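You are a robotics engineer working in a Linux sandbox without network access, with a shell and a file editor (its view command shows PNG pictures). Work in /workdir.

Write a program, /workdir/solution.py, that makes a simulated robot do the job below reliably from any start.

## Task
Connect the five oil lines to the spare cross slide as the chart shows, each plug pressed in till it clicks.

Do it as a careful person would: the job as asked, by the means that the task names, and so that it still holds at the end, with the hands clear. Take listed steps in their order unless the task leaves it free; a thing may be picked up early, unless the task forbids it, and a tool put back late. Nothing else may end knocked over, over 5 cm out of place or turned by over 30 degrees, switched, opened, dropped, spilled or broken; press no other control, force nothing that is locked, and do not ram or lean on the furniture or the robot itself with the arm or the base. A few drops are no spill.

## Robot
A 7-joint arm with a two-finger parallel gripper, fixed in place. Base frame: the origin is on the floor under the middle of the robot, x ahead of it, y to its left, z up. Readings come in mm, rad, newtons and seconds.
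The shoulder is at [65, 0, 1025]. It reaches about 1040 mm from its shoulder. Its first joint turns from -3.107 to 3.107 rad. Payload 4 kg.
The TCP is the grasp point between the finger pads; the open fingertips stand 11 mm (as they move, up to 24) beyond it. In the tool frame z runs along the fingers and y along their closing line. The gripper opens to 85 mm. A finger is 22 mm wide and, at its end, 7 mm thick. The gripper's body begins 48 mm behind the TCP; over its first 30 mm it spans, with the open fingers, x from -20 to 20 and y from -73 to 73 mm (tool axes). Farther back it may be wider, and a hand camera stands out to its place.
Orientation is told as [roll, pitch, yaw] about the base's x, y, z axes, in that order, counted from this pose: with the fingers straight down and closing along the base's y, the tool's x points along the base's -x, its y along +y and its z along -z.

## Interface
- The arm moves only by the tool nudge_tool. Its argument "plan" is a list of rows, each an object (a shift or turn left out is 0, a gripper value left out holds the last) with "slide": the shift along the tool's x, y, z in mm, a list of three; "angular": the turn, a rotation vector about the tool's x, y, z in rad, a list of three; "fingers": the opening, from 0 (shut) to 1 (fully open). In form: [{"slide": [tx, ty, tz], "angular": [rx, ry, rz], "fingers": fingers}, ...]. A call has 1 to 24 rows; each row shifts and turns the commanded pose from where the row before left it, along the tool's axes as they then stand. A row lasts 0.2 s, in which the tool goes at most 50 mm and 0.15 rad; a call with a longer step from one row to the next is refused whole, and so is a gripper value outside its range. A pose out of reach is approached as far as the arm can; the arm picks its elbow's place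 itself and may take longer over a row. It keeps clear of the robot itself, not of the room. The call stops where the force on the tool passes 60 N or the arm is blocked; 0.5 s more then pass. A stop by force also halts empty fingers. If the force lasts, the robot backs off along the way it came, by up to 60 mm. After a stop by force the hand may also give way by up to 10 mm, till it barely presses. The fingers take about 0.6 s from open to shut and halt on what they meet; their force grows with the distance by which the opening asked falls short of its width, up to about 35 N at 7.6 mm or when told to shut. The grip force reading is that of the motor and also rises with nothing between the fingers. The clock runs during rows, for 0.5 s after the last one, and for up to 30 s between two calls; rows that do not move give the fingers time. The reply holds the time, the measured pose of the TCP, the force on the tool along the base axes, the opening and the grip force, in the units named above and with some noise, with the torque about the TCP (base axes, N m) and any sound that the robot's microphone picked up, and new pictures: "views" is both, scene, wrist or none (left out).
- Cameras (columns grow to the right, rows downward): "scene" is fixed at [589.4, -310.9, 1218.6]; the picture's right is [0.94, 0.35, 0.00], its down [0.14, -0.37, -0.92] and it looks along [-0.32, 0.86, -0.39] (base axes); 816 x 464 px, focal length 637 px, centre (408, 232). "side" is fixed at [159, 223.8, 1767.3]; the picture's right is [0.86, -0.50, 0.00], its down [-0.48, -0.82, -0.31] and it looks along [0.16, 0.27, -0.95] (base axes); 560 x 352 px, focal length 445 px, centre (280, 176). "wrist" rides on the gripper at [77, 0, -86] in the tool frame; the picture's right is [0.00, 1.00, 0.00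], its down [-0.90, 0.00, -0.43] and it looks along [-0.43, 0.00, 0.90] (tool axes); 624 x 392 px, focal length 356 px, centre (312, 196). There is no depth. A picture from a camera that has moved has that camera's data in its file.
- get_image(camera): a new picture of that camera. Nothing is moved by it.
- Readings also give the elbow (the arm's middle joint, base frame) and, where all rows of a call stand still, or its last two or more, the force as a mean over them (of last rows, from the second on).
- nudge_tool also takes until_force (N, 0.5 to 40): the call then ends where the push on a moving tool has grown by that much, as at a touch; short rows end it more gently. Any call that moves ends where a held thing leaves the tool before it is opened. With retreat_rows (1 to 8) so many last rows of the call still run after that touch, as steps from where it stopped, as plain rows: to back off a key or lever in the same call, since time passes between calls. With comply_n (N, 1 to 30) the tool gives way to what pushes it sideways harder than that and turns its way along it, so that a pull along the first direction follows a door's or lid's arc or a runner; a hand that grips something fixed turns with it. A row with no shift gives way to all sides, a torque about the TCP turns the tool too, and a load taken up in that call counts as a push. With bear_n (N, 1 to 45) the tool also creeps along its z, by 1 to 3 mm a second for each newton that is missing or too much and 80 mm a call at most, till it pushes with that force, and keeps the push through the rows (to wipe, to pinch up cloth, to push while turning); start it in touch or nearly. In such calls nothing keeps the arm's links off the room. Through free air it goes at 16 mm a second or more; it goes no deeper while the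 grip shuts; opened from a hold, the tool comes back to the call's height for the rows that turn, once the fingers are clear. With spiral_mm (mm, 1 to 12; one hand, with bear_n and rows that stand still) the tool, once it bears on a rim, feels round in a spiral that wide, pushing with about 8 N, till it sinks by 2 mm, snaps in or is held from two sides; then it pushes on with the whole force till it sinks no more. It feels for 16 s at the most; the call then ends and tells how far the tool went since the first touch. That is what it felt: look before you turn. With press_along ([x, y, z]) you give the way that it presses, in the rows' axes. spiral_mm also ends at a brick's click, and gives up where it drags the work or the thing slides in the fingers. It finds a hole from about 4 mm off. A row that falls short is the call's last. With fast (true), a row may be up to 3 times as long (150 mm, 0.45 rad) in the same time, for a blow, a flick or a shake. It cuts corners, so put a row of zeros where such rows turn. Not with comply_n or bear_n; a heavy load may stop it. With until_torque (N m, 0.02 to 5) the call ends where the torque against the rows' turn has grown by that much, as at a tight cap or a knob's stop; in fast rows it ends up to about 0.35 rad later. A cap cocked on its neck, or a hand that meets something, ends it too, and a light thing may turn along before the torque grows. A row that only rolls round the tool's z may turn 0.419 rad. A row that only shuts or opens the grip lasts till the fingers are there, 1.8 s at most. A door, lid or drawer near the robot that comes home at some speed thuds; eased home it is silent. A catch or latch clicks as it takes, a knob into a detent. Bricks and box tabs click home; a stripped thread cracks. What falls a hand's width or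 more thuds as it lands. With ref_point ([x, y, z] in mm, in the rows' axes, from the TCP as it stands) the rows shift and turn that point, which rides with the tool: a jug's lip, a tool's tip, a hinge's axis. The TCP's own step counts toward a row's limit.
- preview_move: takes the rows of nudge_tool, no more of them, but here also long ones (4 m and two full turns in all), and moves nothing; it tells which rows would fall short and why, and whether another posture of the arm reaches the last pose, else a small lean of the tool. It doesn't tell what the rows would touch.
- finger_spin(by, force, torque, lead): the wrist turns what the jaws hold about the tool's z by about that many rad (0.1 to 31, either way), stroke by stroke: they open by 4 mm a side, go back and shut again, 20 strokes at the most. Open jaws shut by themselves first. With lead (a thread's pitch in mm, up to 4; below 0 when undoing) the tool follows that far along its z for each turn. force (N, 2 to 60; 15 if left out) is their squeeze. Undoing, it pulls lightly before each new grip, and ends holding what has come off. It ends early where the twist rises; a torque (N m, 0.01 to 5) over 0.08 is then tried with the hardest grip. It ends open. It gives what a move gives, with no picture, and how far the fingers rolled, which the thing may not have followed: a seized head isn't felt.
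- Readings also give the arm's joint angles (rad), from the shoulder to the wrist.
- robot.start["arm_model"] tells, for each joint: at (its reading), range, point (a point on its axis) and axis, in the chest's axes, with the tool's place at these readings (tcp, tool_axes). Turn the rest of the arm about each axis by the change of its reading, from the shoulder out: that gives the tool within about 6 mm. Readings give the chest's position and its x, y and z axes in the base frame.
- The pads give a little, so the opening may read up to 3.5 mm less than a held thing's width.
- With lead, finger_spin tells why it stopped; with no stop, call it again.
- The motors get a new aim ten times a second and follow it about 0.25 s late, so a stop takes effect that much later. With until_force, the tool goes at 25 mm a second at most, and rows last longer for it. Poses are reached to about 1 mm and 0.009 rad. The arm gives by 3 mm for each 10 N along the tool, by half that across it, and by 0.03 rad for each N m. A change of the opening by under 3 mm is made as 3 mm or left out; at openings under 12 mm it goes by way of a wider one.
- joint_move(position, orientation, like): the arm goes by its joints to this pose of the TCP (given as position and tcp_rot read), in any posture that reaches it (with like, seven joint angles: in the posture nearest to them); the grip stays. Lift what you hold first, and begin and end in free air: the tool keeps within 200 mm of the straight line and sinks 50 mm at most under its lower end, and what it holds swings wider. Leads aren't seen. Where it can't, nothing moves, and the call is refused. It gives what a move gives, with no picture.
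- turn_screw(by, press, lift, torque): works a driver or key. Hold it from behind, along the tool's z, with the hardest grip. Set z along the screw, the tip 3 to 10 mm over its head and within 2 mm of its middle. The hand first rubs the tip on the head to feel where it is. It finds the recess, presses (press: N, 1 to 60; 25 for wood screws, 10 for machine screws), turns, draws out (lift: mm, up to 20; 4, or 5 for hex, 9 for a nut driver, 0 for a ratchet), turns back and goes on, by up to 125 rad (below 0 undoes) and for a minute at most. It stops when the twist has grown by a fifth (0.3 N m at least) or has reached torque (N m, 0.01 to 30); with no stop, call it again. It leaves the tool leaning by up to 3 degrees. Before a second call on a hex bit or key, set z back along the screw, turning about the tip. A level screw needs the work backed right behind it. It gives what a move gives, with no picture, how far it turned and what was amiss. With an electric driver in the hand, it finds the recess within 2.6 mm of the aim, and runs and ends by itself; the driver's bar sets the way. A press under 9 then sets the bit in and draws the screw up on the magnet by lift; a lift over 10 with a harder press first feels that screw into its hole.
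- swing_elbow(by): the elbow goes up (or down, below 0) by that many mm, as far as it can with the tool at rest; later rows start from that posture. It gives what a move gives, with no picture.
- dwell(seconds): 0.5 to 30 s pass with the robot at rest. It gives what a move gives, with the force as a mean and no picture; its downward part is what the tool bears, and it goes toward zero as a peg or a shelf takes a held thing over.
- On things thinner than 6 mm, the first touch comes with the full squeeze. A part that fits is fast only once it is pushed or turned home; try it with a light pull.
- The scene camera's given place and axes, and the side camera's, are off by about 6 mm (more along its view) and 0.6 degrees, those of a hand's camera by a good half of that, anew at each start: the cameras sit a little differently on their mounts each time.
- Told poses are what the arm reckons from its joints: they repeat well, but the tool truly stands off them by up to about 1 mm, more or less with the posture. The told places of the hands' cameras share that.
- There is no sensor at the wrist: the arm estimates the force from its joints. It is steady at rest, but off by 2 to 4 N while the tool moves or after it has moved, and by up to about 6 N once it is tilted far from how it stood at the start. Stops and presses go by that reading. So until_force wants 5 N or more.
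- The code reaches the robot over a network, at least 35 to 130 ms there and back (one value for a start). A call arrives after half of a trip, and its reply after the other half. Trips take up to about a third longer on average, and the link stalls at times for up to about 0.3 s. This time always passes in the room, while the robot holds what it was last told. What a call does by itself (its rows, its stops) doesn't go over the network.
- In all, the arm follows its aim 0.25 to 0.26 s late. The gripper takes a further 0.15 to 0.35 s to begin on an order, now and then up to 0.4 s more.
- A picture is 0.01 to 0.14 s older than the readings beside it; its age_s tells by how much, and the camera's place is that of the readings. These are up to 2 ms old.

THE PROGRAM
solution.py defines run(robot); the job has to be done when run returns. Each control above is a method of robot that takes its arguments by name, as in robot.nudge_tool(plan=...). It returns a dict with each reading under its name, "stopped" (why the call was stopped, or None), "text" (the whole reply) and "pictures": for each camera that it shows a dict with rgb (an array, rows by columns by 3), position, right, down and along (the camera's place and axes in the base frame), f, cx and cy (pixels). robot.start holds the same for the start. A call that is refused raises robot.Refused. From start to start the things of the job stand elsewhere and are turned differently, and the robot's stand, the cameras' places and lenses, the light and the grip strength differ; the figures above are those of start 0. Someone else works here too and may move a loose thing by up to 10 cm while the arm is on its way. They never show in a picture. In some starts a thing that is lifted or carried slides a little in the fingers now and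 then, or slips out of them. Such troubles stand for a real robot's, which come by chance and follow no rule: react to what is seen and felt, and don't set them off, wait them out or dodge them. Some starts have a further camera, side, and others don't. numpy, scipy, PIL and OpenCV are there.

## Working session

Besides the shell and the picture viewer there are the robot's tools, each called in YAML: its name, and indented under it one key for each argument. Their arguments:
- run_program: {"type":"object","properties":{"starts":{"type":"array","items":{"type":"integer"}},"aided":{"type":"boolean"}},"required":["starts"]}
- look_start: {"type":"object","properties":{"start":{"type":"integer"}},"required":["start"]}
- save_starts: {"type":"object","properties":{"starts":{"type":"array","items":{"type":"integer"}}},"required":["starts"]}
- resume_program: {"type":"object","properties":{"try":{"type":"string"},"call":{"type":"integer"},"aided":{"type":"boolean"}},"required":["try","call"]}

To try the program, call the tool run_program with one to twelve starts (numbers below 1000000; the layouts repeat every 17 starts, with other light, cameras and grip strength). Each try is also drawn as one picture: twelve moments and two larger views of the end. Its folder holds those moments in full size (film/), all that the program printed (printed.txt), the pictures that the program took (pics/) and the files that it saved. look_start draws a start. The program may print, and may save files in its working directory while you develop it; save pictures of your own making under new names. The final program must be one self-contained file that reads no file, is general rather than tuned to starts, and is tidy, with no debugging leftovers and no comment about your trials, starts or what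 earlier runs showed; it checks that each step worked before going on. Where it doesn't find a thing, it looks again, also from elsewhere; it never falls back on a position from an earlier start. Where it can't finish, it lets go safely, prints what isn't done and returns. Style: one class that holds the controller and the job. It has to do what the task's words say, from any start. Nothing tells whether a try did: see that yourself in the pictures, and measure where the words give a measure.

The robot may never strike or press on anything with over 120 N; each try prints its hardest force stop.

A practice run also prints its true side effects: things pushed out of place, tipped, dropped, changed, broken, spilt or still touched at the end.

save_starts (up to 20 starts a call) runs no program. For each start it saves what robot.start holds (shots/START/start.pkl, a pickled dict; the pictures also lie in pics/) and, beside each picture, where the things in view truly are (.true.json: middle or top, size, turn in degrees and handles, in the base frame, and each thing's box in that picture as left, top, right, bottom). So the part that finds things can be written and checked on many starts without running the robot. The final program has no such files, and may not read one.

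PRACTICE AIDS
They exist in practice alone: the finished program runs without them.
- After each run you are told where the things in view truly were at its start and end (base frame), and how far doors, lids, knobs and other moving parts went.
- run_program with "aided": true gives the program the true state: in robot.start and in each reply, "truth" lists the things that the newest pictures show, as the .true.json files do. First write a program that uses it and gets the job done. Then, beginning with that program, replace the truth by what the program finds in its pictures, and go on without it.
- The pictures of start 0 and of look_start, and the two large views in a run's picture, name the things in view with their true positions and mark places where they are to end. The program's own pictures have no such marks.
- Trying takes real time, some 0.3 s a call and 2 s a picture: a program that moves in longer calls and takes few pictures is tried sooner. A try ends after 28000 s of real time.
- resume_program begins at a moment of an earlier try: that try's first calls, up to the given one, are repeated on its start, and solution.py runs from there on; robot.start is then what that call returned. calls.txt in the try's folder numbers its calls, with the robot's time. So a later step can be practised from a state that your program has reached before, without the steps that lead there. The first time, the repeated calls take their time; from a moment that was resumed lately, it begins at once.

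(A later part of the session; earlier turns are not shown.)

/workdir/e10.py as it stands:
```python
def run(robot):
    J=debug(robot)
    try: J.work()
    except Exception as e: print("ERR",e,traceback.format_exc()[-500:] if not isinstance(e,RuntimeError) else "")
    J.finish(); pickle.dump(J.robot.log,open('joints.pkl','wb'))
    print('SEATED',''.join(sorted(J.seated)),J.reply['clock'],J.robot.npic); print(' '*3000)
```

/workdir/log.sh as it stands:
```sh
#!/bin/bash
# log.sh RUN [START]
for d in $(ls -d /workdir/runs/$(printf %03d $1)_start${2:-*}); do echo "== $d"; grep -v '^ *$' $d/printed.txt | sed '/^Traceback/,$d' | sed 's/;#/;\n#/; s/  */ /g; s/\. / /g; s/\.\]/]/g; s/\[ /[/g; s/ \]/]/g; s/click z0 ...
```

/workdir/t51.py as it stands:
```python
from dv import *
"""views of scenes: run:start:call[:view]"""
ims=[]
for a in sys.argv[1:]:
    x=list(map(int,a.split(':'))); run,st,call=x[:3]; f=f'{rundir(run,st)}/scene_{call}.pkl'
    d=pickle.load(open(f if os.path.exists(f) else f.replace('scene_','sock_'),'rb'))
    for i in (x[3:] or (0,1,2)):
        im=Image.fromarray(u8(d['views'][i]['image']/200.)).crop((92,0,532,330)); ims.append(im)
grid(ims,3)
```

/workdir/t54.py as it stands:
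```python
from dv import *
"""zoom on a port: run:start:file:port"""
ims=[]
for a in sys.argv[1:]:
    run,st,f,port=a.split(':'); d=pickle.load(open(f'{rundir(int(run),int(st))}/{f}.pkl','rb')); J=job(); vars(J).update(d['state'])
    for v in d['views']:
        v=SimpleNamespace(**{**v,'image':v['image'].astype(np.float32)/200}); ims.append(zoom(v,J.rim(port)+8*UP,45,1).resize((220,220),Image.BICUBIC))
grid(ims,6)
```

run_program:
  starts: [120,121,124,126,127,129,130,131,132,135]
  aided: true

```text
start 120: the program ran to its end; ended at 1477 s after 893 calls; force stops 0; side effects: none; picture: runs/034_start120/film.png
truly, at the start (base frame, mm): red oil line middle [639.0, 181.0, 751.0]; red plug middle [721.0, 229.0, 748.0], turned -71.0 degrees; red plug middle [734.0, 191.0, 748.0], turned -71.0 degrees; blue oil line middle [250.0, 468.0, 743.0]; blue plug middle [308.0, 545.0, 748.0], turned -49.0 degrees; blue plug middle [335.0, 515.0, 748.0], turned -49.0 degrees; yellow oil line middle [567.0, 63.0, 743.0]; yellow plug middle [584.0, 158.0, 748.0], turned -22.0 degrees; yellow plug middle [621.0, 143.0, 748.0], turned -22.0 degrees; green oil line middle [240.0, 665.0, 743.0]; green plug middle [330.0, 700.0, 748.0], turned -81.0 degrees; green plug middle [336.0, 660.0, 748.0], turned -81.0 degrees; white oil line middle [103.0, 507.0, 743.0]; white plug middle [185.0, 558.0, 748.0], turned -70.0 degrees; white plug middle [199.0, 520.0, 748.0], turned -70.0 degrees; oil line chart middle [707.0, 520.0, 873.0], turned -55.0 degrees
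truly, at the end (base frame, mm): red oil line middle [398.0, 411.0, 846.0]; red plug middle [454.0, 414.0, 801.0], turned 136.0 degrees; red plug middle [348.0, 336.0, 801.0], turned 0.0 degrees; blue oil line middle [371.0, 381.0, 810.0]; blue plug middle [388.0, 409.0, 801.0], turned -150.0 degrees; blue plug middle [373.0, 311.0, 801.0], turned 1.0 degrees; yellow oil line middle [444.0, 333.0, 840.0]; yellow plug middle [522.0, 275.0, 801.0], turned 74.0 degrees; yellow plug middle [399.0, 286.0, 802.0], turned -156.0 degrees; green oil line middle [489.0, 271.0, 827.0]; green plug middle [527.0, 341.0, 801.0], turned 60.0 degrees; green plug middle [424.0, 260.0, 801.0], turned 151.0 degrees; white oil line middle [446.0, 299.0, 809.0]; white plug middle [455.0, 342.0, 801.0], turned 117.0 degrees; white plug middle [450.0, 235.0, 801.0], turned -136.0 degrees

start 121: the program ran to its end; ended at 1553 s after 1055 calls; force stops 0; side effects: none; picture: runs/034_start121/film.png
truly, at the start (base frame, mm): red oil line middle [760.0, -10.0, 743.0]; red plug middle [761.0, 86.0, 748.0], turned -13.0 degrees; red plug middle [800.0, 77.0, 748.0], turned -13.0 degrees; blue oil line middle [346.0, 473.0, 743.0]; blue plug middle [423.0, 533.0, 748.0], turned -64.0 degrees; blue plug middle [441.0, 497.0, 748.0], turned -64.0 degrees; yellow oil line middle [575.0, 117.0, 743.0]; yellow plug middle [654.0, 173.0, 748.0], turned -67.0 degrees; yellow plug middle [670.0, 136.0, 748.0], turned -67.0 degrees; green oil line middle [422.0, 589.0, 743.0]; green plug middle [438.0, 678.0, 748.0], turned -9.0 degrees; green plug middle [477.0, 672.0, 748.0], turned -9.0 degrees; white oil line middle [227.0, 539.0, 743.0]; white plug middle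 [305.0, 597.0, 748.0], turned -65.0 degrees; white plug middle [322.0, 561.0, 748.0], turned -65.0 degrees
truly, at the end (base frame, mm): red oil line middle [510.0, 443.0, 823.0]; red plug middle [560.0, 450.0, 801.0], turned 132.0 degrees; red plug middle [453.0, 372.0, 801.0], turned 31.0 degrees; blue oil line middle [515.0, 396.0, 874.0]; blue plug middle [494.0, 445.0, 801.0], turned 135.0 degrees; blue plug middle [479.0, 347.0, 801.0], turned 31.0 degrees; yellow oil line middle [541.0, 303.0, 855.0]; yellow plug middle [505.0, 321.0, 801.0], turned 14.0 degrees; yellow plug middle [628.0, 311.0, 801.0], turned 58.0 degrees; green oil line middle [597.0, 303.0, 828.0]; green plug middle [634.0, 376.0, 801.0], turned 67.0 degrees; green plug middle [530.0, 295.0, 801.0], turned 150.0 degrees; white oil line middle [531.0, 335.0, 822.0]; white plug middle [562.0, 378.0, 802.0], turned 119.0 degrees; white plug middle [556.0, 270.0, 801.0], turned -142.0 degrees

start 124: the program ran to its end; ended at 1414 s after 892 calls; force stops 0; side effects: none; picture: runs/034_start124/film.png
truly, at the start (base frame, mm): red oil line middle [553.0, 200.0, 743.0]; red plug middle [638.0, 246.0, 748.0], turned -73.0 degrees; red plug middle [649.0, 208.0, 748.0], turned -73.0 degrees; blue oil line middle [110.0, 395.0, 743.0]; blue plug middle [164.0, 475.0, 748.0], turned -45.0 degrees; blue plug middle [192.0, 447.0, 748.0], turned -45.0 degrees; yellow oil line middle [403.0, 193.0, 743.0]; yellow plug middle [476.0, 260.0, 748.0], turned -70.0 degrees; yellow plug middle [490.0, 222.0, 748.0], turned -70.0 degrees; green oil line middle [181.0, 621.0, 743.0]; green plug middle [230.0, 705.0, 748.0], turned -42.0 degrees; green plug middle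 [260.0, 678.0, 748.0], turned -42.0 degrees; white oil line middle [113.0, 593.0, 745.0]; white plug middle [200.0, 632.0, 748.0], turned -80.0 degrees; white plug middle [211.0, 593.0, 748.0], turned -78.0 degrees
truly, at the end (base frame, mm): red oil line middle [278.0, 441.0, 822.0]; red plug middle [348.0, 450.0, 801.0], turned -74.0 degrees; red plug middle [242.0, 372.0, 801.0], turned 45.0 degrees; blue oil line middle [306.0, 393.0, 871.0]; blue plug middle [282.0, 445.0, 801.0], turned 120.0 degrees; blue plug middle [267.0, 347.0, 801.0], turned 59.0 degrees; yellow oil line middle [364.0, 296.0, 816.0]; yellow plug middle [293.0, 321.0, 801.0], turned -61.0 degrees; yellow plug middle [416.0, 311.0, 801.0], turned 58.0 degrees; green oil line middle [384.0, 304.0, 823.0]; green plug middle [421.0, 376.0, 801.0], turned 46.0 degrees; green plug middle [318.0, 296.0, 801.0], turned 180.0 degrees; white oil line middle [381.0, 332.0, 817.0]; white plug middle [344.0, 270.0, 801.0], turned -106.0 degrees; white plug middle [349.0, 378.0, 801.0], turned 15.0 degrees

start 126: the program ran to its end; ended at 1124 s after 797 calls; force stops 0; side effects: none; picture: runs/034_start126/film.png
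truly, at the start (base frame, mm): red oil line middle [596.0, 251.0, 743.0]; red plug middle [655.0, 327.0, 748.0], turned -49.0 degrees; red plug middle [681.0, 297.0, 748.0], turned -49.0 degrees; blue oil line middle [134.0, 448.0, 743.0]; blue plug middle [208.0, 511.0, 748.0], turned -57.0 degrees; blue plug middle [226.0, 477.0, 748.0], turned -63.0 degrees; yellow oil line middle [430.0, 162.0, 743.0]; yellow plug middle [465.0, 252.0, 748.0], turned -33.0 degrees; yellow plug middle [498.0, 230.0, 748.0], turned -33.0 degrees; green oil line middle [-73.0, 608.0, 743.0]; green plug middle [8.0, 661.0, 748.0], turned -69.0 degrees; green plug middle [22.0, 624.0, 748.0], turned -69.0 degrees; white oil line middle [127.0, 535.0, 743.0]; white plug middle [144.0, 630.0, 748.0], turned -22.0 degrees; white plug middle [182.0, 616.0, 748.0], turned -22.0 degrees; oil line chart middle [520.0, 594.0, 873.0], turned -35.0 degrees
truly, at the end (base frame, mm): red oil line middle [309.0, 486.0, 851.0]; red plug middle [383.0, 485.0, 801.0], turned -90.0 degrees; red plug middle [277.0, 408.0, 801.0], turned 89.0 degrees; blue oil line middle [270.0, 453.0, 856.0]; blue plug middle [317.0, 480.0, 801.0], turned -134.0 degrees; blue plug middle [302.0, 382.0, 801.0], turned 120.0 degrees; yellow oil line middle [398.0, 307.0, 858.0]; yellow plug middle [328.0, 356.0, 801.0], turned 165.0 degrees; yellow plug middle [452.0, 346.0, 801.0], turned 59.0 degrees; green oil line middle [434.0, 349.0, 826.0]; green plug middle [353.0, 331.0, 801.0], turned -75.0 degrees; green plug middle [457.0, 412.0, 801.0], turned 74.0 degrees; white oil line middle [410.0, 339.0, 842.0]; white plug middle [379.0, 306.0, 801.0], turned -105.0 degrees; white plug middle [384.0, 413.0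, 801.0], turned -105.0 degrees; oil line chart middle [520.0, 594.0, 873.0], turned -35.0 degrees

start 127: the program ran to its end; ended at 2187 s after 1408 calls; force stops 0; side effects: none; picture: runs/034_start127/film.png
truly, at the start (base frame, mm): red oil line middle [531.0, 28.0, 743.0]; red plug middle [567.0, 118.0, 748.0], turned -34.0 degrees; red plug middle [600.0, 96.0, 748.0], turned -34.0 degrees; blue oil line middle [203.0, 492.0, 743.0]; blue plug middle [260.0, 570.0, 748.0], turned -48.0 degrees; blue plug middle [287.0, 540.0, 748.0], turned -48.0 degrees; yellow oil line middle [398.0, 169.0, 743.0]; yellow plug middle [489.0, 199.0, 748.0], turned -83.0 degrees; yellow plug middle [494.0, 160.0, 748.0], turned -83.0 degrees; green oil line middle [3.0, 605.0, 743.0]; green plug middle [38.0, 695.0, 748.0], turned -33.0 degrees; green plug middle [72.0, 673.0, 748.0], turned -33.0 degrees; white oil line middle [209.0, 637.0, 743.0]; white plug middle [237.0, 730.0, 748.0], turned -28.0 degrees; white plug middle [272.0, 711.0, 748.0], turned -28.0 degrees
truly, at the end (base frame, mm): red oil line middle [351.0, 411.0, 844.0]; red plug middle [277.0, 407.0, 801.0], turned 119.0 degrees; red plug middle [383.0, 485.0, 801.0], turned -74.0 degrees; blue oil line middle [325.0, 419.0, 886.0]; blue plug middle [303.0, 382.0, 804.0], turned 149.0 degrees; blue plug middle [317.0, 480.0, 801.0], turned -58.0 degrees; yellow oil line middle [403.0, 378.0, 865.0]; yellow plug middle [328.0, 356.0, 801.0], turned -105.0 degrees; yellow plug middle [452.0, 346.0, 801.0], turned -120.0 degrees; green oil line middle [428.0, 346.0, 834.0]; green plug middle [457.0, 412.0, 801.0], turned 61.0 degrees; green plug middle [353.0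, 331.0, 801.0], turned 113.0 degrees; white oil line middle [343.0, 364.0, 819.0]; white plug middle [385.0, 413.0, 801.0], turned 105.0 degrees; white plug middle [379.0, 306.0, 801.0], turned -134.0 degrees; oil line chart middle [546.0, 603.0, 873.0], turned -26.0 degrees

start 129: the program ran to its end; ended at 1590 s after 934 calls; force stops 0; side effects: none; picture: runs/034_start129/film.png
truly, at the start (base frame, mm): red oil line middle [711.0, 193.0, 743.0]; red plug middle [793.0, 244.0, 748.0], turned -70.0 degrees; red plug middle [807.0, 207.0, 748.0], turned -70.0 degrees; blue oil line middle [367.0, 516.0, 743.0]; blue plug middle [417.0, 599.0, 748.0], turned -42.0 degrees; blue plug middle [446.0, 572.0, 748.0], turned -42.0 degrees; yellow oil line middle [538.0, 179.0, 743.0]; yellow plug middle [599.0, 254.0, 748.0], turned -51.0 degrees; yellow plug middle [624.0, 223.0, 748.0], turned -51.0 degrees; green oil line middle [186.0, 561.0, 743.0]; green plug middle [180.0, 658.0, 748.0], turned -8.0 degrees; green plug middle [219.0, 653.0, 748.0], turned -8.0 degrees; white oil line middle [270.0, 631.0, 743.0]; white plug middle [351.0, 688.0, 748.0], turned -80.0 degrees; white plug middle [359.0, 649.0, 748.0], turned -79.0 degrees
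truly, at the end (base frame, mm): red oil line middle [485.0, 469.0, 834.0]; red plug middle [525.0, 485.0, 801.0], turned 75.0 degrees; red plug middle [419.0, 407.0, 801.0], turned 15.0 degrees; blue oil line middle [451.0, 439.0, 880.0]; blue plug middle [459.0, 480.0, 801.0], turned -179.0 degrees; blue plug middle [444.0, 382.0, 801.0], turned 30.0 degrees; yellow oil line middle [524.0, 323.0, 862.0]; yellow plug middle [469.0, 356.0, 801.0], turned -165.0 degrees; yellow plug middle [593.0, 346.0, 801.0], turned 74.0 degrees; green oil line middle [580.0, 338.0, 860.0]; green plug middle [495.0, 331.0, 801.0], turned 88.0 degrees; green plug middle [598.0, 412.0, 801.0], turned 75.0 degrees; white oil line middle [558.0, 338.0, 852.0]; white plug middle [526.0, 413.0, 801.0], turned 134.0 degrees; white plug middle [520.0, 306.0, 801.0], turned -179.0 degrees

start 130: the program ran to its end; ended at 1233 s after 816 calls; force stops 0; side effects: none; picture: runs/034_start130/film.png
truly, at the start (base frame, mm): red oil line middle [716.0, 263.0, 743.0]; red plug middle [731.0, 358.0, 748.0], turned -21.0 degrees; red plug middle [768.0, 344.0, 748.0], turned -21.0 degrees; blue oil line middle [276.0, 448.0, 743.0]; blue plug middle [331.0, 528.0, 748.0], turned -47.0 degrees; blue plug middle [359.0, 498.0, 748.0], turned -47.0 degrees; yellow oil line middle [512.0, 138.0, 743.0]; yellow plug middle [563.0, 220.0, 748.0], turned -44.0 degrees; yellow plug middle [592.0, 192.0, 748.0], turned -44.0 degrees; green oil line middle [114.0, 603.0, 743.0]; green plug middle [164.0, 686.0, 748.0], turned -43.0 degrees; green plug middle [193.0, 658.0, 748.0], turned -43.0 degrees; white oil line middle [187.0, 506.0, 743.0]; white plug middle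 [223.0, 596.0, 748.0], turned -34.0 degrees; white plug middle [256.0, 574.0, 748.0], turned -34.0 degrees
truly, at the end (base frame, mm): red oil line middle [446.0, 418.0, 878.0]; red plug middle [489.0, 450.0, 801.0], turned 135.0 degrees; red plug middle [383.0, 372.0, 801.0], turned 30.0 degrees; blue oil line middle [424.0, 399.0, 882.0]; blue plug middle [423.0, 445.0, 801.0], turned 150.0 degrees; blue plug middle [409.0, 346.0, 801.0], turned 16.0 degrees; yellow oil line middle [501.0, 345.0, 818.0]; yellow plug middle [434.0, 321.0, 801.0], turned -104.0 degrees; yellow plug middle [558.0, 311.0, 801.0], turned -149.0 degrees; green oil line middle [522.0, 306.0, 827.0]; green plug middle [563.0, 376.0, 801.0], turned 74.0 degrees; green plug middle [460.0, 296.0, 801.0], turned 150.0 degrees; white oil line middle [510.0, 343.0, 820.0]; white plug middle [491.0, 378.0, 801.0], turned 91.0 degrees; white plug middle [485.0, 270.0, 801.0], turned -135.0 degrees

start 131: the program ran to its end; ended at 1469 s after 996 calls; force stops 0; side effects: none; picture: runs/034_start131/film.png
truly, at the start (base frame, mm): red oil line middle [619.0, 115.0, 743.0]; red plug middle [653.0, 205.0, 748.0], turned -32.0 degrees; red plug middle [687.0, 184.0, 748.0], turned -32.0 degrees; blue oil line middle [283.0, 548.0, 743.0]; blue plug middle [321.0, 631.0, 748.0], turned -24.0 degrees; blue plug middle [357.0, 614.0, 748.0], turned -24.0 degrees; yellow oil line middle [518.0, 233.0, 743.0]; yellow plug middle [527.0, 329.0, 748.0], turned -17.0 degrees; yellow plug middle [565.0, 318.0, 748.0], turned -17.0 degrees; green oil line middle [104.0, 769.0, 743.0]; green plug middle [179.0, 831.0, 748.0], turned -62.0 degrees; green plug middle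 [197.0, 796.0, 748.0], turned -62.0 degrees; white oil line middle [257.0, 674.0, 743.0]; white plug middle [304.0, 759.0, 748.0], turned -41.0 degrees; white plug middle [334.0, 733.0, 748.0], turned -41.0 degrees
truly, at the end (base frame, mm): red oil line middle [401.0, 539.0, 836.0]; red plug middle [454.0, 556.0, 801.0], turned 149.0 degrees; red plug middle [348.0, 478.0, 801.0], turned 30.0 degrees; blue oil line middle [366.0, 525.0, 876.0]; blue plug middle [388.0, 551.0, 801.0], turned -179.0 degrees; blue plug middle [373.0, 453.0, 801.0], turned 106.0 degrees; yellow oil line middle [467.0, 390.0, 869.0]; yellow plug middle [399.0, 427.0, 801.0], turned -151.0 degrees; yellow plug middle [522.0, 417.0, 801.0], turned 74.0 degrees; green oil line middle [513.0, 416.0, 831.0]; green plug middle [424.0, 402.0, 801.0], turned -150.0 degrees; green plug middle [527.0, 482.0, 801.0], turned 89.0 degrees; white oil line middle [491.0, 422.0, 819.0]; white plug middle [455.0, 484.0, 801.0], turned 89.0 degrees; white plug middle [450.0, 376.0, 801.0], turned -151.0 degrees

start 132: the program ran to its end; ended at 1323 s after 880 calls; force stops 0; side effects: none; picture: runs/034_start132/film.png
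truly, at the start (base frame, mm): red oil line middle [453.0, 137.0, 743.0]; red plug middle [530.0, 196.0, 748.0], turned -64.0 degrees; red plug middle [547.0, 160.0, 748.0], turned -64.0 degrees; blue oil line middle [216.0, 632.0, 743.0]; blue plug middle [255.0, 721.0, 748.0], turned -35.0 degrees; blue plug middle [288.0, 698.0, 748.0], turned -35.0 degrees; yellow oil line middle [510.0, 280.0, 743.0]; yellow plug middle [559.0, 364.0, 748.0], turned -42.0 degrees; yellow plug middle [589.0, 337.0, 748.0], turned -42.0 degrees; green oil line middle [-33.0, 728.0, 743.0]; green plug middle [52.0, 774.0, 748.0], turned -74.0 degrees; green plug middle [64.0, 736.0, 748.0], turned -73.0 degrees; white oil line middle [56.0, 595.0, 743.0]; white plug middle [112.0, 675.0, 748.0], turned -47.0 degrees; white plug middle [139.0, 646.0, 748.0], turned -47.0 degrees
truly, at the end (base frame, mm): red oil line middle [302.0, 511.0, 851.0]; red plug middle [348.0, 520.0, 801.0], turned 127.0 degrees; red plug middle [242.0, 443.0, 801.0], turned 30.0 degrees; blue oil line middle [276.0, 444.0, 816.0]; blue plug middle [282.0, 515.0, 801.0], turned -175.0 degrees; blue plug middle [267.0, 417.0, 801.0], turned -45.0 degrees; yellow oil line middle [371.0, 408.0, 874.0]; yellow plug middle [293.0, 392.0, 801.0], turned -13.0 degrees; yellow plug middle [416.0, 381.0, 801.0], turned 59.0 degrees; green oil line middle [397.0, 385.0, 822.0]; green plug middle [318.0, 366.0, 801.0], turned -75.0 degrees; green plug middle [421.0, 447.0, 801.0], turned 75.0 degrees; white oil line middle [369.0, 391.0, 862.0]; white plug middle [349.0, 448.0, 801.0], turned 45.0 degrees; white plug middle [343.0, 341.0, 801.0], turned -128.0 degrees

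start 135: the program ran to its end; ended at 1889 s after 1116 calls; force stops 0; side effects: none; picture: runs/034_start135/film.png
truly, at the start (base frame, mm): red oil line middle [607.0, 70.0, 743.0]; red plug middle [684.0, 128.0, 748.0], turned -65.0 degrees; red plug middle [701.0, 92.0, 748.0], turned -65.0 degrees; blue oil line middle [251.0, 482.0, 743.0]; blue plug middle [331.0, 534.0, 748.0], turned -66.0 degrees; blue plug middle [346.0, 499.0, 748.0], turned -68.0 degrees; yellow oil line middle [561.0, 135.0, 743.0]; yellow plug middle [583.0, 229.0, 748.0], turned -25.0 degrees; yellow plug middle [619.0, 212.0, 748.0], turned -25.0 degrees; green oil line middle [86.0, 615.0, 743.0]; green plug middle [161.0, 676.0, 748.0], turned -63.0 degrees; green plug middle [180.0, 640.0, 748.0], turned -63.0 degrees; white oil line middle [205.0, 552.0, 753.0]; white plug middle [276.0, 613.0, 748.0], turned 132.0 degrees; white plug middle [291.0, 589.0, 748.0], turned 106.0 degrees; oil line chart middle [599.0, 539.0, 873.0], turned -52.0 degrees
truly, at the end (base frame, mm): red oil line middle [401.0, 356.0, 810.0]; red plug middle [347.0, 337.0, 801.0], turned 133.0 degrees; red plug middle [454.0, 414.0, 801.0], turned 134.0 degrees; blue oil line middle [394.0, 339.0, 818.0]; blue plug middle [388.0, 409.0, 801.0], turned -61.0 degrees; blue plug middle [373.0, 311.0, 801.0], turned -15.0 degrees; yellow oil line middle [447.0, 306.0, 820.0]; yellow plug middle [522.0, 275.0, 801.0], turned 43.0 degrees; yellow plug middle [399.0, 286.0, 801.0], turned 150.0 degrees; green oil line middle [486.0, 273.0, 824.0]; green plug middle [527.0, 341.0, 801.0], turned 53.0 degrees; green plug middle [424.0, 260.0, 801.0], turned 165.0 degrees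; white oil line middle [477.0, 279.0, 843.0]; white plug middle [455.0, 342.0, 801.0], turned 27.0 degrees; white plug middle [450.0, 235.0, 801.0], turned -74.0 degrees; oil line chart middle [599.0, 539.0, 873.0], turned -52.0 degrees
```

```bash
cd /workdir; python sum.py 34 127 | cut -c1-400 | head -30; for s in 120 121; do python sum.py 34 $s | cut -c1-330 | head -16; done
```

```text
== 034_start127
  ok E(1)
  # 87 yellow->3 | 98 saw [142 182 10] h16 d12 s0.83  | 105 pick ok #0 cost 8.0 risk 1.1 ASIDE PINCH 0 [142 182 10]>[221 152 9] tilt 85/1 head 0 trail 30 open 17.3
  # 109 yellow->3 | 117 saw [202 151 10] h26 d6 s0.82  | 125 pick ok #0 cost 2.1 risk 0.3 tilt 65/1 head -30 trail 40 open 16.6 | tilt 7 rim 1.4 taps 0.4 -0.1 5.7 at [3.1 -0.3] press 11.3 [1 -2 27] z7; shoulder 4.1 press 1.8 [2 -1 16] click z0;
  ok D(1)
  # 287 green->4 | 297 saw  | 317 saw [289 68 8] h-12 d0 s0.78  | 325 pick ok #0 cost 1.8 risk 0.8 tilt 65/1 head -30 trail 83 open 18.4 | tilt 1 rim 1.0 taps 7.3 at [1.5 -0.6] press 0.1 [-0 0 26] z2; shoulder 2.1 press 4.4 [-1 -1 40] click z0;
  # 415 green->4 | ! 423 SHORT [463.4, 226.3, 967.5 [1.9 0.7 1.6 2.3 -1.2 0.3 0.9] | 426 saw [231 84 8] h-36 d0 s0.79  | 434 pick ok #0 cost 2.9 risk 1.4 tilt 65/1 head -30 trail 83 open 15.8 | tilt 1 rim 0.7 taps 0.2 0.4 7.2 at [2.9 -0.4] press 6.2 [-0 -2 29] z2; shoulder 2.9 press 6.6 [-1 -2 42] click z1;
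  # 537 green->4 | 547 saw [178 75 8] h-61 d0 s0.72  | 554 pick ok #0 cost 9.2 risk 0.5 ASIDE PINCH 86 [178 109 38]>[236 179 9] tilt 45/1 head 0 trail 15 open 2.2
  # 569 green->4 | 579 saw [159 157 8] h-103 d-0 s0.79  | 586 pick ok #0 cost 11.1 risk 0.5 ASIDE PINCH 86 [186 184 33]>[242 130 9] tilt 65/1 head 0 trail 0 open 2.9
  # 600 green->4 | 610 saw [165 113 8] h-134 d0 s0.84  | 617 pick ok #0 cost 12.5 risk 0.1 ASIDE PINCH 85 [201 122 36]>[217 225 9] tilt 65/1 head 0 trail 30 open 2.9
  # 631 green->4 | 642 saw [145 185 8] h-140 d0 s0.89  | 650 pick ok #0 cost 13.8 risk 1.3 ASIDE tilt 85/-1 head 0 trail -15 open 18.4
  ok 4(1) 5(1 RF)
  # 801 white->C | 813 saw [194 103 13] h-2 d21 s0.80  | 821 pick ok #0 cost 4.1 risk 0.0 tilt 55/1 head 180 trail -48 open 17.6 | ! 822 row 8: DROP
  ok C(1) B(1)
  # 976 CLEAR A of red | RF RF 998 pick ok #0 cost 0.4 risk 0.7 ASIDE PINCH 0 [-91 79 78]>[-62 72 70] tilt 125/1 head 0 trail 0 open 2.5
  # 1014 blue->A | 1021 saw [-200 100 8] h87 d-0 s0.79 [-160 97 8] h87 d-0 s0.79  | 1029 pick ok #0 cost 7.9 risk 1.0 ASIDE PINCH 37 [-202 63 3]>[-330 100 9] tilt 85/1 head 0 trail 164 open 2.9
  # 1044 blue->A | 1055 saw [-293 160 8] h106 d-0 s0.86  | RF RF 1067 pick ok #0 cost 11.6 risk 1.7 tilt 45/-1 head -30 trail 165 open 18.4 | ! 1068 thud row 7: DROP
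  ok A(1)
  # 1150 blue->2 | 1156 saw [-287 72 11] h153 d13 s0.82  | 1165 pick ok #0 cost 4.3 risk 0.1 tilt 55/1 head -135 trail 126 open 15.8 | tilt 5 rim 6.2 taps 7.2 at [-0.5 1.4] press 9.5 [-2 -1 29] z8; shoulder 6.4 press 5.8 [-1 0 18] click z0;
  ok 1(1)
  EMPTY set() TRUE 1:1 B:1 2:4 A:1 3:1 E:1 4:1 D:1 5:1 C:1 |All five lines are connected. |SEATED 12345ABCDE 2187.4 203
== 034_start120
  # 23 yellow->E | 31 saw [259 54 8] h114 d0 s0.76 [221 38 8] h110 d0 s0.74  | 38 pick ok #0 cost 4.8 risk 0.2 ASIDE PINCH 30 [233 11 8]>[410 100 9] tilt 65/1 head 0 trail 27 open 3.0
  ok E(1 sh-0.1) 3(1) D(1) 4(1) 5(1 RF)
  # 414 white->C | 424 saw [260 72 8] h-3 d0 s0.84  | 432 pick ok #0 cost 3.9 risk 0.6 tilt 55/1 head 165 trail -48 open 18.5 | ! 436 row 6:  [422.1, 397.5, 867.3 
  # 454 white->C | 464 saw [259 67 13] h-42 d21 s0.80  | 472 pick ok #0 cost 5.4 risk 0.5 tilt 45/1 head 165 trail -48 open 18.5 | tilt 3 rim -0.6 taps 7.4 at [-1 -0.5] press 3.8 [1 -1 15] click z0; left z0 | ! 514 row 8: BLOCKED | ! 515 row 4: BLOCKED
  # 524 red->B | 532 saw [395 166 8] h-87 d0 s0.87 [339 169 8] h-93 d0 s0.87  | 539 pick ok #0 cost 7.1 risk 0.2 ASIDE PINCH 0 [339 169 8]>[410 20 9] tilt 125/1 head 0 trail -65 open 18.5
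  ok B(1) A(1) 2(1) 1(1)
  EMPTY set() TRUE 1:0 B:0 2:0 A:0 3:1 E:0 4:0 D:0 5:0 C:0 |All five lines are connected. |SEATED 12345ABCDE 1477.1 132
== 034_start121
  ok E(1 sh0.5) 3(1) D(2)
  # 281 green->4 | 293 saw [257 158 8] h46 d-0 s0.85  | 301 pick ok #0 cost 1.4 risk 0.4 tilt 55/1 head -45 trail 83 open 18.5 | ! 302 row 6: DROP
  ok 4(1) 5(1)
  # 451 white->C | 461 saw [181 65 13] h-27 d25 s0.90  | 469 pick ok #0 cost 2.2 risk 0.0 tilt 65/1 head -165 trail -48 open 16.1 | tilt 4 rim 0.0 taps 0.0 0.2 5.1 at [1.5 -0] press 8.4 [-3 -3 28] z4; shoulder 5.1 press 6.6 [-0 0 10] click z1;
  ok B(1)
  # 646 blue->A | 654 saw [-171 76 8] h70 d-0 s0.87 [-208 89 8] h71 d0 s0.87  | 662 pick ok #0 cost 4.2 risk 0.7 tilt 45/-1 head -120 trail 180 open 18.5 | tilt 6 rim 0.8 taps 0.1 4.1 at [-3.3 -0.1] -0.1 1.6 NOT IN
  ok A(1 sh0.8) 2(1)
  # 900 red->1 | 908 saw [-161 151 9] h-148 d15 s0.82  | 917 pick ok #0 cost 15.0 risk 3.3 ASIDE PINCH 0 [-161 151 9]>[-236 81 9] tilt 125/1 head 0 trail -165 open 18.5
  ok 1(1)
  EMPTY set() TRUE 1:1 B:1 2:1 A:1 3:1 E:1 4:1 D:1 5:1 C:2 |All five lines are connected. |SEATED 12345ABCDE 1553.1 139
```

```bash
cd /workdir && for s in 124 126 129 130 131 132 135; do python sum.py 34 $s | grep -v '^  ok' | sed 's/ saw [^|]*|//; s/ cost / c/; s/ risk / r/; s/pick ok #0//' | cut -c1-300 | head -12; done
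```

```text
== 034_start124
  # 25 yellow->E | 33 40  c8.1 r1.0 ASIDE PINCH 0 [208 68 8]>[410 20 9] tilt 125/1 head 0 trail -13 open 18.7
  # 101 yellow->3 | 112 120  c2.0 r0.2 tilt 45/1 head -15 trail 40 open 18.4 | tilt 4 rim -0.2 taps 7.3 at [0.3 -0.2] press 7.8 [0 -1 26] z4; shoulder 3.1 press 3.6 [1 -2 22] click z0;
  # 336 white->5 | 344 355  c6.3 r0.1 ASIDE PINCH 38 [-288 113 11]>[-410 100 9] tilt 65/1 head 0 trail -174 open 2.9
  # 373 white->5 | 384 389 pick FAILED #0 c7.6 r0.8 tilt 45/-1 head 0 trail 0 open 32.8
  EMPTY set() TRUE 1:1 B:1 2:1 A:1 3:1 E:1 4:1 D:1 5:1 C:1 |All five lines are connected. |SEATED 12345ABCDE 1414.0 134
== 034_start126
  EMPTY set() TRUE 1:1 B:1 2:1 A:1 3:1 E:1 4:1 D:1 5:1 C:1 |All five lines are connected. |SEATED 12345ABCDE 1124.4 116
== 034_start129
  # 450 red->B | 460 467  c8.4 r0.6 ASIDE PINCH 69 [257 99 3]>[410 100 9] tilt 65/1 head 0 trail 40 open 1.6
  # 480 red->B | 490 497  c9.5 r0.7 ASIDE PINCH 85 [401 37 7]>[250 100 9] tilt 45/1 head 0 trail 117 open 2.0
  # 673 blue->2 | 683 690  c7.7 r0.8 ASIDE PINCH 0 [-287 138 8]>[-235 118 9] tilt 65/1 head 0 trail 165 open 16.8
  # 705 blue->2 | 713 722  c9.2 r0.5 ASIDE tilt 85/1 head 0 trail 180 open 18.4
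  EMPTY set() TRUE 1:0 B:0 2:0 A:0 3:0 E:0 4:0 D:0 5:0 C:0 |All five lines are connected. |SEATED 12345ABCDE 1589.6 141
== 034_start130
  # 79 yellow->3 | 90 98  c1.5 r0.2 tilt 55/1 head -45 trail 40 open 18.3 | tilt 6 rim 0.4 taps 0.6 0.4 4.4 at [1.9 -0.9] 0.6 4.9 press 11.4 [-2 -1 27] z8; shoulder 8.5 press 4.2 [-1 -3 27] click z0;
  EMPTY set() TRUE 1:0 B:0 2:0 A:0 3:0 E:0 4:0 D:0 5:0 C:0 |All five lines are connected. |SEATED 12345ABCDE 1232.8 118
== 034_start131
  # 658 blue->2 | 668 675  c8.4 r0.8 ASIDE PINCH 0 [-270 111 8]>[-240 80 9] tilt 65/1 head 0 trail 140 open 16.4
  # 814 red->1 | 824 831  c14.3 r3.9 ASIDE PINCH 84 [-84 208 3]>[-236 179 9] tilt 65/1 head 0 trail 125 open 2.4
  # 848 red->1 | 858 866  c4.8 r1.1 tilt 45/1 head -165 trail 81 open 18.4 | tilt 1 rim -0.6 taps 8.0 at [0.7 -0.2] press -0.2 [1 -3 23] z4; shoulder 3.8 press 4.4 [-2 -2 22] click z0;
  EMPTY set() TRUE 1:0 B:0 2:0 A:0 3:0 E:0 4:0 D:0 5:0 C:0 |All five lines are connected. |SEATED 12345ABCDE 1469.5 132
== 034_start132
  # 152 green->D | 162 RF RF 176  c5.3 r0.7 tilt 35/1 head 180 trail 0 open 18.5 | ! 177 thud row 7: DROP
  # 479 red->B | 490 498  c10.8 r0.5 tilt 65/-1 head -120 trail 135 open 18.5 | tilt 3 rim -0.5 taps 6.8 at [-1.4 -0.3] press 3.9 [-1 -1 16] click z0; left z0 | ! 546 row 5: BLOCKED (arm near the robot's body); the [240.3, 490.2, 964.7 [1.8 0.7 -0 1.9 -1.8 -1.2 0.6]
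  # 719 red->1 | 729 736  c9.6 r1.3 ASIDE PINCH 84 [-50 228 3]>[-217 225 9] tilt 65/1 head 0 trail 150 open 2.3
  EMPTY set() TRUE 1:1 B:1 2:1 A:1 3:1 E:1 4:1 D:1 5:1 C:1 |All five lines are connected. |SEATED 12345ABCDE 1323.0 129
== 034_start135
  # 163 green->D | 173 RF RF 183  c4.9 r0.7 tilt 45/1 head 180 trail 0 open 18.9 | ! 184 row 5: DROP
  # 393 white->5 | 403 412  c6.9 r0.2 ASIDE PINCH 54 [-317 86 10]>[-410 100 9] tilt 65/1 head 0 trail 171 open 2.9
  # 430 white->5 | 440 447  c8.6 r0.6 ASIDE PINCH 60 [-367 125 3]>[-410 20 9] tilt 45/1 head 0 trail -152 open 2.4
  # 463 white->5 | 471 476 pick FAILED #0 c7.3 r0.5 tilt 45/-1 head 0 trail 15 open 33.3
  # 484 white->5 | 494 499 pick FAILED #0 c7.4 r0.5 tilt 45/-1 head 0 trail 15 open 33.3
  # 507 white->5 | 517 522 pick FAILED #0 c8.4 r1.4 tilt 45/-1 head 0 trail 15 open 32.8
  # 682 red->B | 692 699  c6.7 r0.6 ASIDE PINCH 54 [278 34 3]>[410 100 9] tilt 65/1 head 0 trail 26 open 2.9
  # 784 blue->A | 792 800  c7.3 r0.6 ASIDE PINCH 55 [-233 73 3]>[-410 100 9] tilt 65/1 head 0 trail 171 open 2.9
  EMPTY set() TRUE 1:2 B:2 2:2 A:2 3:2 E:2 4:2 D:2 5:2 C:2 |All five lines are connected. |SEATED 12345ABCDE 1889.1 168
```

```bash
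cd /workdir && W=420 ./log.sh 34 127 | grep -A4 'green->4\|blue->2' | grep 'taps\|near' | sed 's/ eased [-0-9.]*//g' | cut -c1-330; W=420 ./log.sh 34 121 | grep  'shoulder' | sed 's/ eased [-0-9.]*//g'| cut -c1-250;  W=420 ./log.sh 34 135 | sed -n '/# 463/,/# 5[2-9]/p' | cut -c1-170; ls runs/034_start127/sock_*; python t51.py 34:127:1150 34:127:287
```

```text
 tilt 2 rim 0.1 taps 5.6 at [1 0.2] press 4.5 [0 -1 15] click z0; z0; left z0
 tilt 2 rim 0.1 taps 4.8 at [-1 0.7] 0.0 7.6 press 1.3 [-2 0 21] click z0; z0; shoulder 0.5 left z0
 tilt 4 rim 0.0 taps 0.0 0.2 5.1 at [1.5 -0] press 8.4 [-3 -3 28] z4; z4; shoulder 5.1 press 6.6 [-0 0 10] click z1; z1; again 1.4; left z1
 tilt 4 rim 0.8 taps 7.5 at [-1.5 0.2] press 0.1 [1 -3 18] click z0; z0; shoulder 0.8 left z0
# 463 t=805 white->5
 471 saw [-440 29 8] h-141 d0 s0.83 [-446 94 8] h154 d-0 s0.80 true [-448 96 9] [-440 28 9]
 again [-0.1 -0.3 0] 0.37
 476 pick FAILED #0 cost 7.3 risk 0.5 tilt 45/-1 head 0 trail 15 spin 141 top 349 open 33.3
# 484 t=861 white->5
 494 saw [-440 29 8] h-142 d0 s0.85 [-446 94 8] h154 d0 s0.84 true [-448 96 9] [-440 28 9]
 again [-0 -0.2 0] 0.38
 499 pick FAILED #0 cost 7.4 risk 0.5 tilt 45/-1 head 0 trail 15 spin 141 top 349 open 33.3
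# 507 t=920 white->5
 517 saw [-440 29 8] h-142 d0 s0.86 [-446 94 8] h153 d-0 s0.84 true [-448 96 9] [-440 28 9]
 again [-0 -0.1 0] 0.38
 522 pick FAILED #0 cost 8.4 risk 1.4 tilt 45/-1 head 0 trail 15 spin 141 top 349 open 32.8
# 530 t=979 white->5
runs/034_start127/sock_1014.pkl
runs/034_start127/sock_1044.pkl
runs/034_start127/sock_1081.pkl
runs/034_start127/sock_1150.pkl
runs/034_start127/sock_1242.pkl
runs/034_start127/sock_215.pkl
runs/034_start127/sock_287.pkl
runs/034_start127/sock_415.pkl
runs/034_start127/sock_537.pkl
runs/034_start127/sock_569.pkl
runs/034_start127/sock_600.pkl
runs/034_start127/sock_631.pkl
runs/034_start127/sock_663.pkl
runs/034_start127/sock_725.pkl
runs/034_start127/sock_801.pkl
runs/034_start127/sock_833.pkl
runs/034_start127/sock_907.pkl
runs/034_start127/sock_987.pkl
```

```bash
cd /workdir && W=420 ./log.sh 34 127 | sed -n '/# 287/,/# 569/p;/# 1150/,/# 12[0-9][0-9]/p' | sed 's/ eased [-0-9.]*//g' | cut -c1-300; python t54.py 34:127:sock_1150:2 34:127:final:2 34:127:sock_287:4 34:127:sock_415:4
```

```text
# 287 t=437 green->4
 297 saw true [51 131 61] [292 71 8]
 317 saw [289 68 8] h-12 d0 s0.78 true [51 131 61] [292 71 8]
 325 pick ok #0 cost 1.8 risk 0.8 tilt 65/1 head -30 trail 83 spin -18 top 141 open 18.4
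 swing [-0.1 0.9 -0.2 2.1 -1.3 1 -0.2]
 tilt 1 rim 1.0 taps 7.3 at [1.5 -0.6] press 0.1 [-0 0 26] z2; z2; shoulder 2.1 press 4.4 [-1 -1 40] click z0; z0; again 1.6; DRAWN z2; ! 401 nudge_tool pop [358.3, 311.2, 835.6] [2.0, -1.5, -3.4] 
# 415 t=614 green->4
 swing [1.9 0.7 1.6 2.3 -1.2 0.3 0.9]
 ! 423 nudge_tool SHORT [463.4, 226.3, 967.5] [1.7, 0.5, -1.9] [1.9 0.7 1.6 2.3 -1.2 0.3 0.9]
 426 saw [231 84 8] h-36 d0 s0.79 true [52 132 61] [233 85 9]
 434 pick ok #0 cost 2.9 risk 1.4 tilt 65/1 head -30 trail 83 spin 6 top 189 open 15.8
 swing [-0.1 0.9 -0.2 2.1 -1.3 1 -0.2]
 tilt 1 rim 0.7 taps 0.2 0.4 7.2 at [2.9 -0.4] press 6.2 [-0 -2 29] z2; z2; shoulder 2.9 press 6.6 [-1 -2 42] click z1; z2; again 2.0; DRAWN z2; ! 523 nudge_tool pop [357.3, 312.5, 835.3] [2.9, -0.4, -2.9] 
# 537 t=775 green->4
 547 saw [178 75 8] h-61 d0 s0.72 true [51 133 61] [178 76 8]
 554 pick ok #0 cost 9.2 risk 0.5 ASIDE PINCH 86 [178 109 38]>[236 179 9] tilt 45/1 head 0 trail 15 spin -106 top 147 open 2.2
 swing [1.3 0.9 0.3 1.4 0.7 1 -2]
# 569 t=874 green->4
# 1150 t=1974 blue->2
 1156 saw [-287 72 11] h153 d13 s0.82 true [-290 74 11] [-96 82 61]
 1165 pick ok #0 cost 4.3 risk 0.1 tilt 55/1 head -135 trail 126 spin 72 top 141 open 15.8
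 swing [1.9 0.7 0.3 1.9 0.9 0.8 0.6]
 swing [1.8 0.8 0.1 2 1.2 1 0.4]
 tilt 5 rim 6.2 taps 7.2 at [-0.5 1.4] press 9.5 [-2 -1 29] z8; z8; shoulder 6.4 press 5.8 [-1 0 18] click z0; z1; again 4.4; left z3
# 1242 t=2091 red->1
```

```bash
cd /workdir && sleep 8; python - <<'E'
from PIL import Image
import subprocess,shutil
subprocess.run('python t54.py 34:127:sock_1150:2 34:127:final:2 34:127:sock_287:4 34:127:sock_415:4',shell=True); a=Image.open('tmp/m1.png').copy()
subprocess.run('python t51.py 34:127:1150',shell=True); b=Image.open('tmp/m1.png').copy()
im=Image.new('RGB',(1320,a.height+b.height)); im.paste(a,(0,0)); im.paste(b,(0,a.height)); im.save('tmp/m2.png')
E
```

```text
(no output)
```

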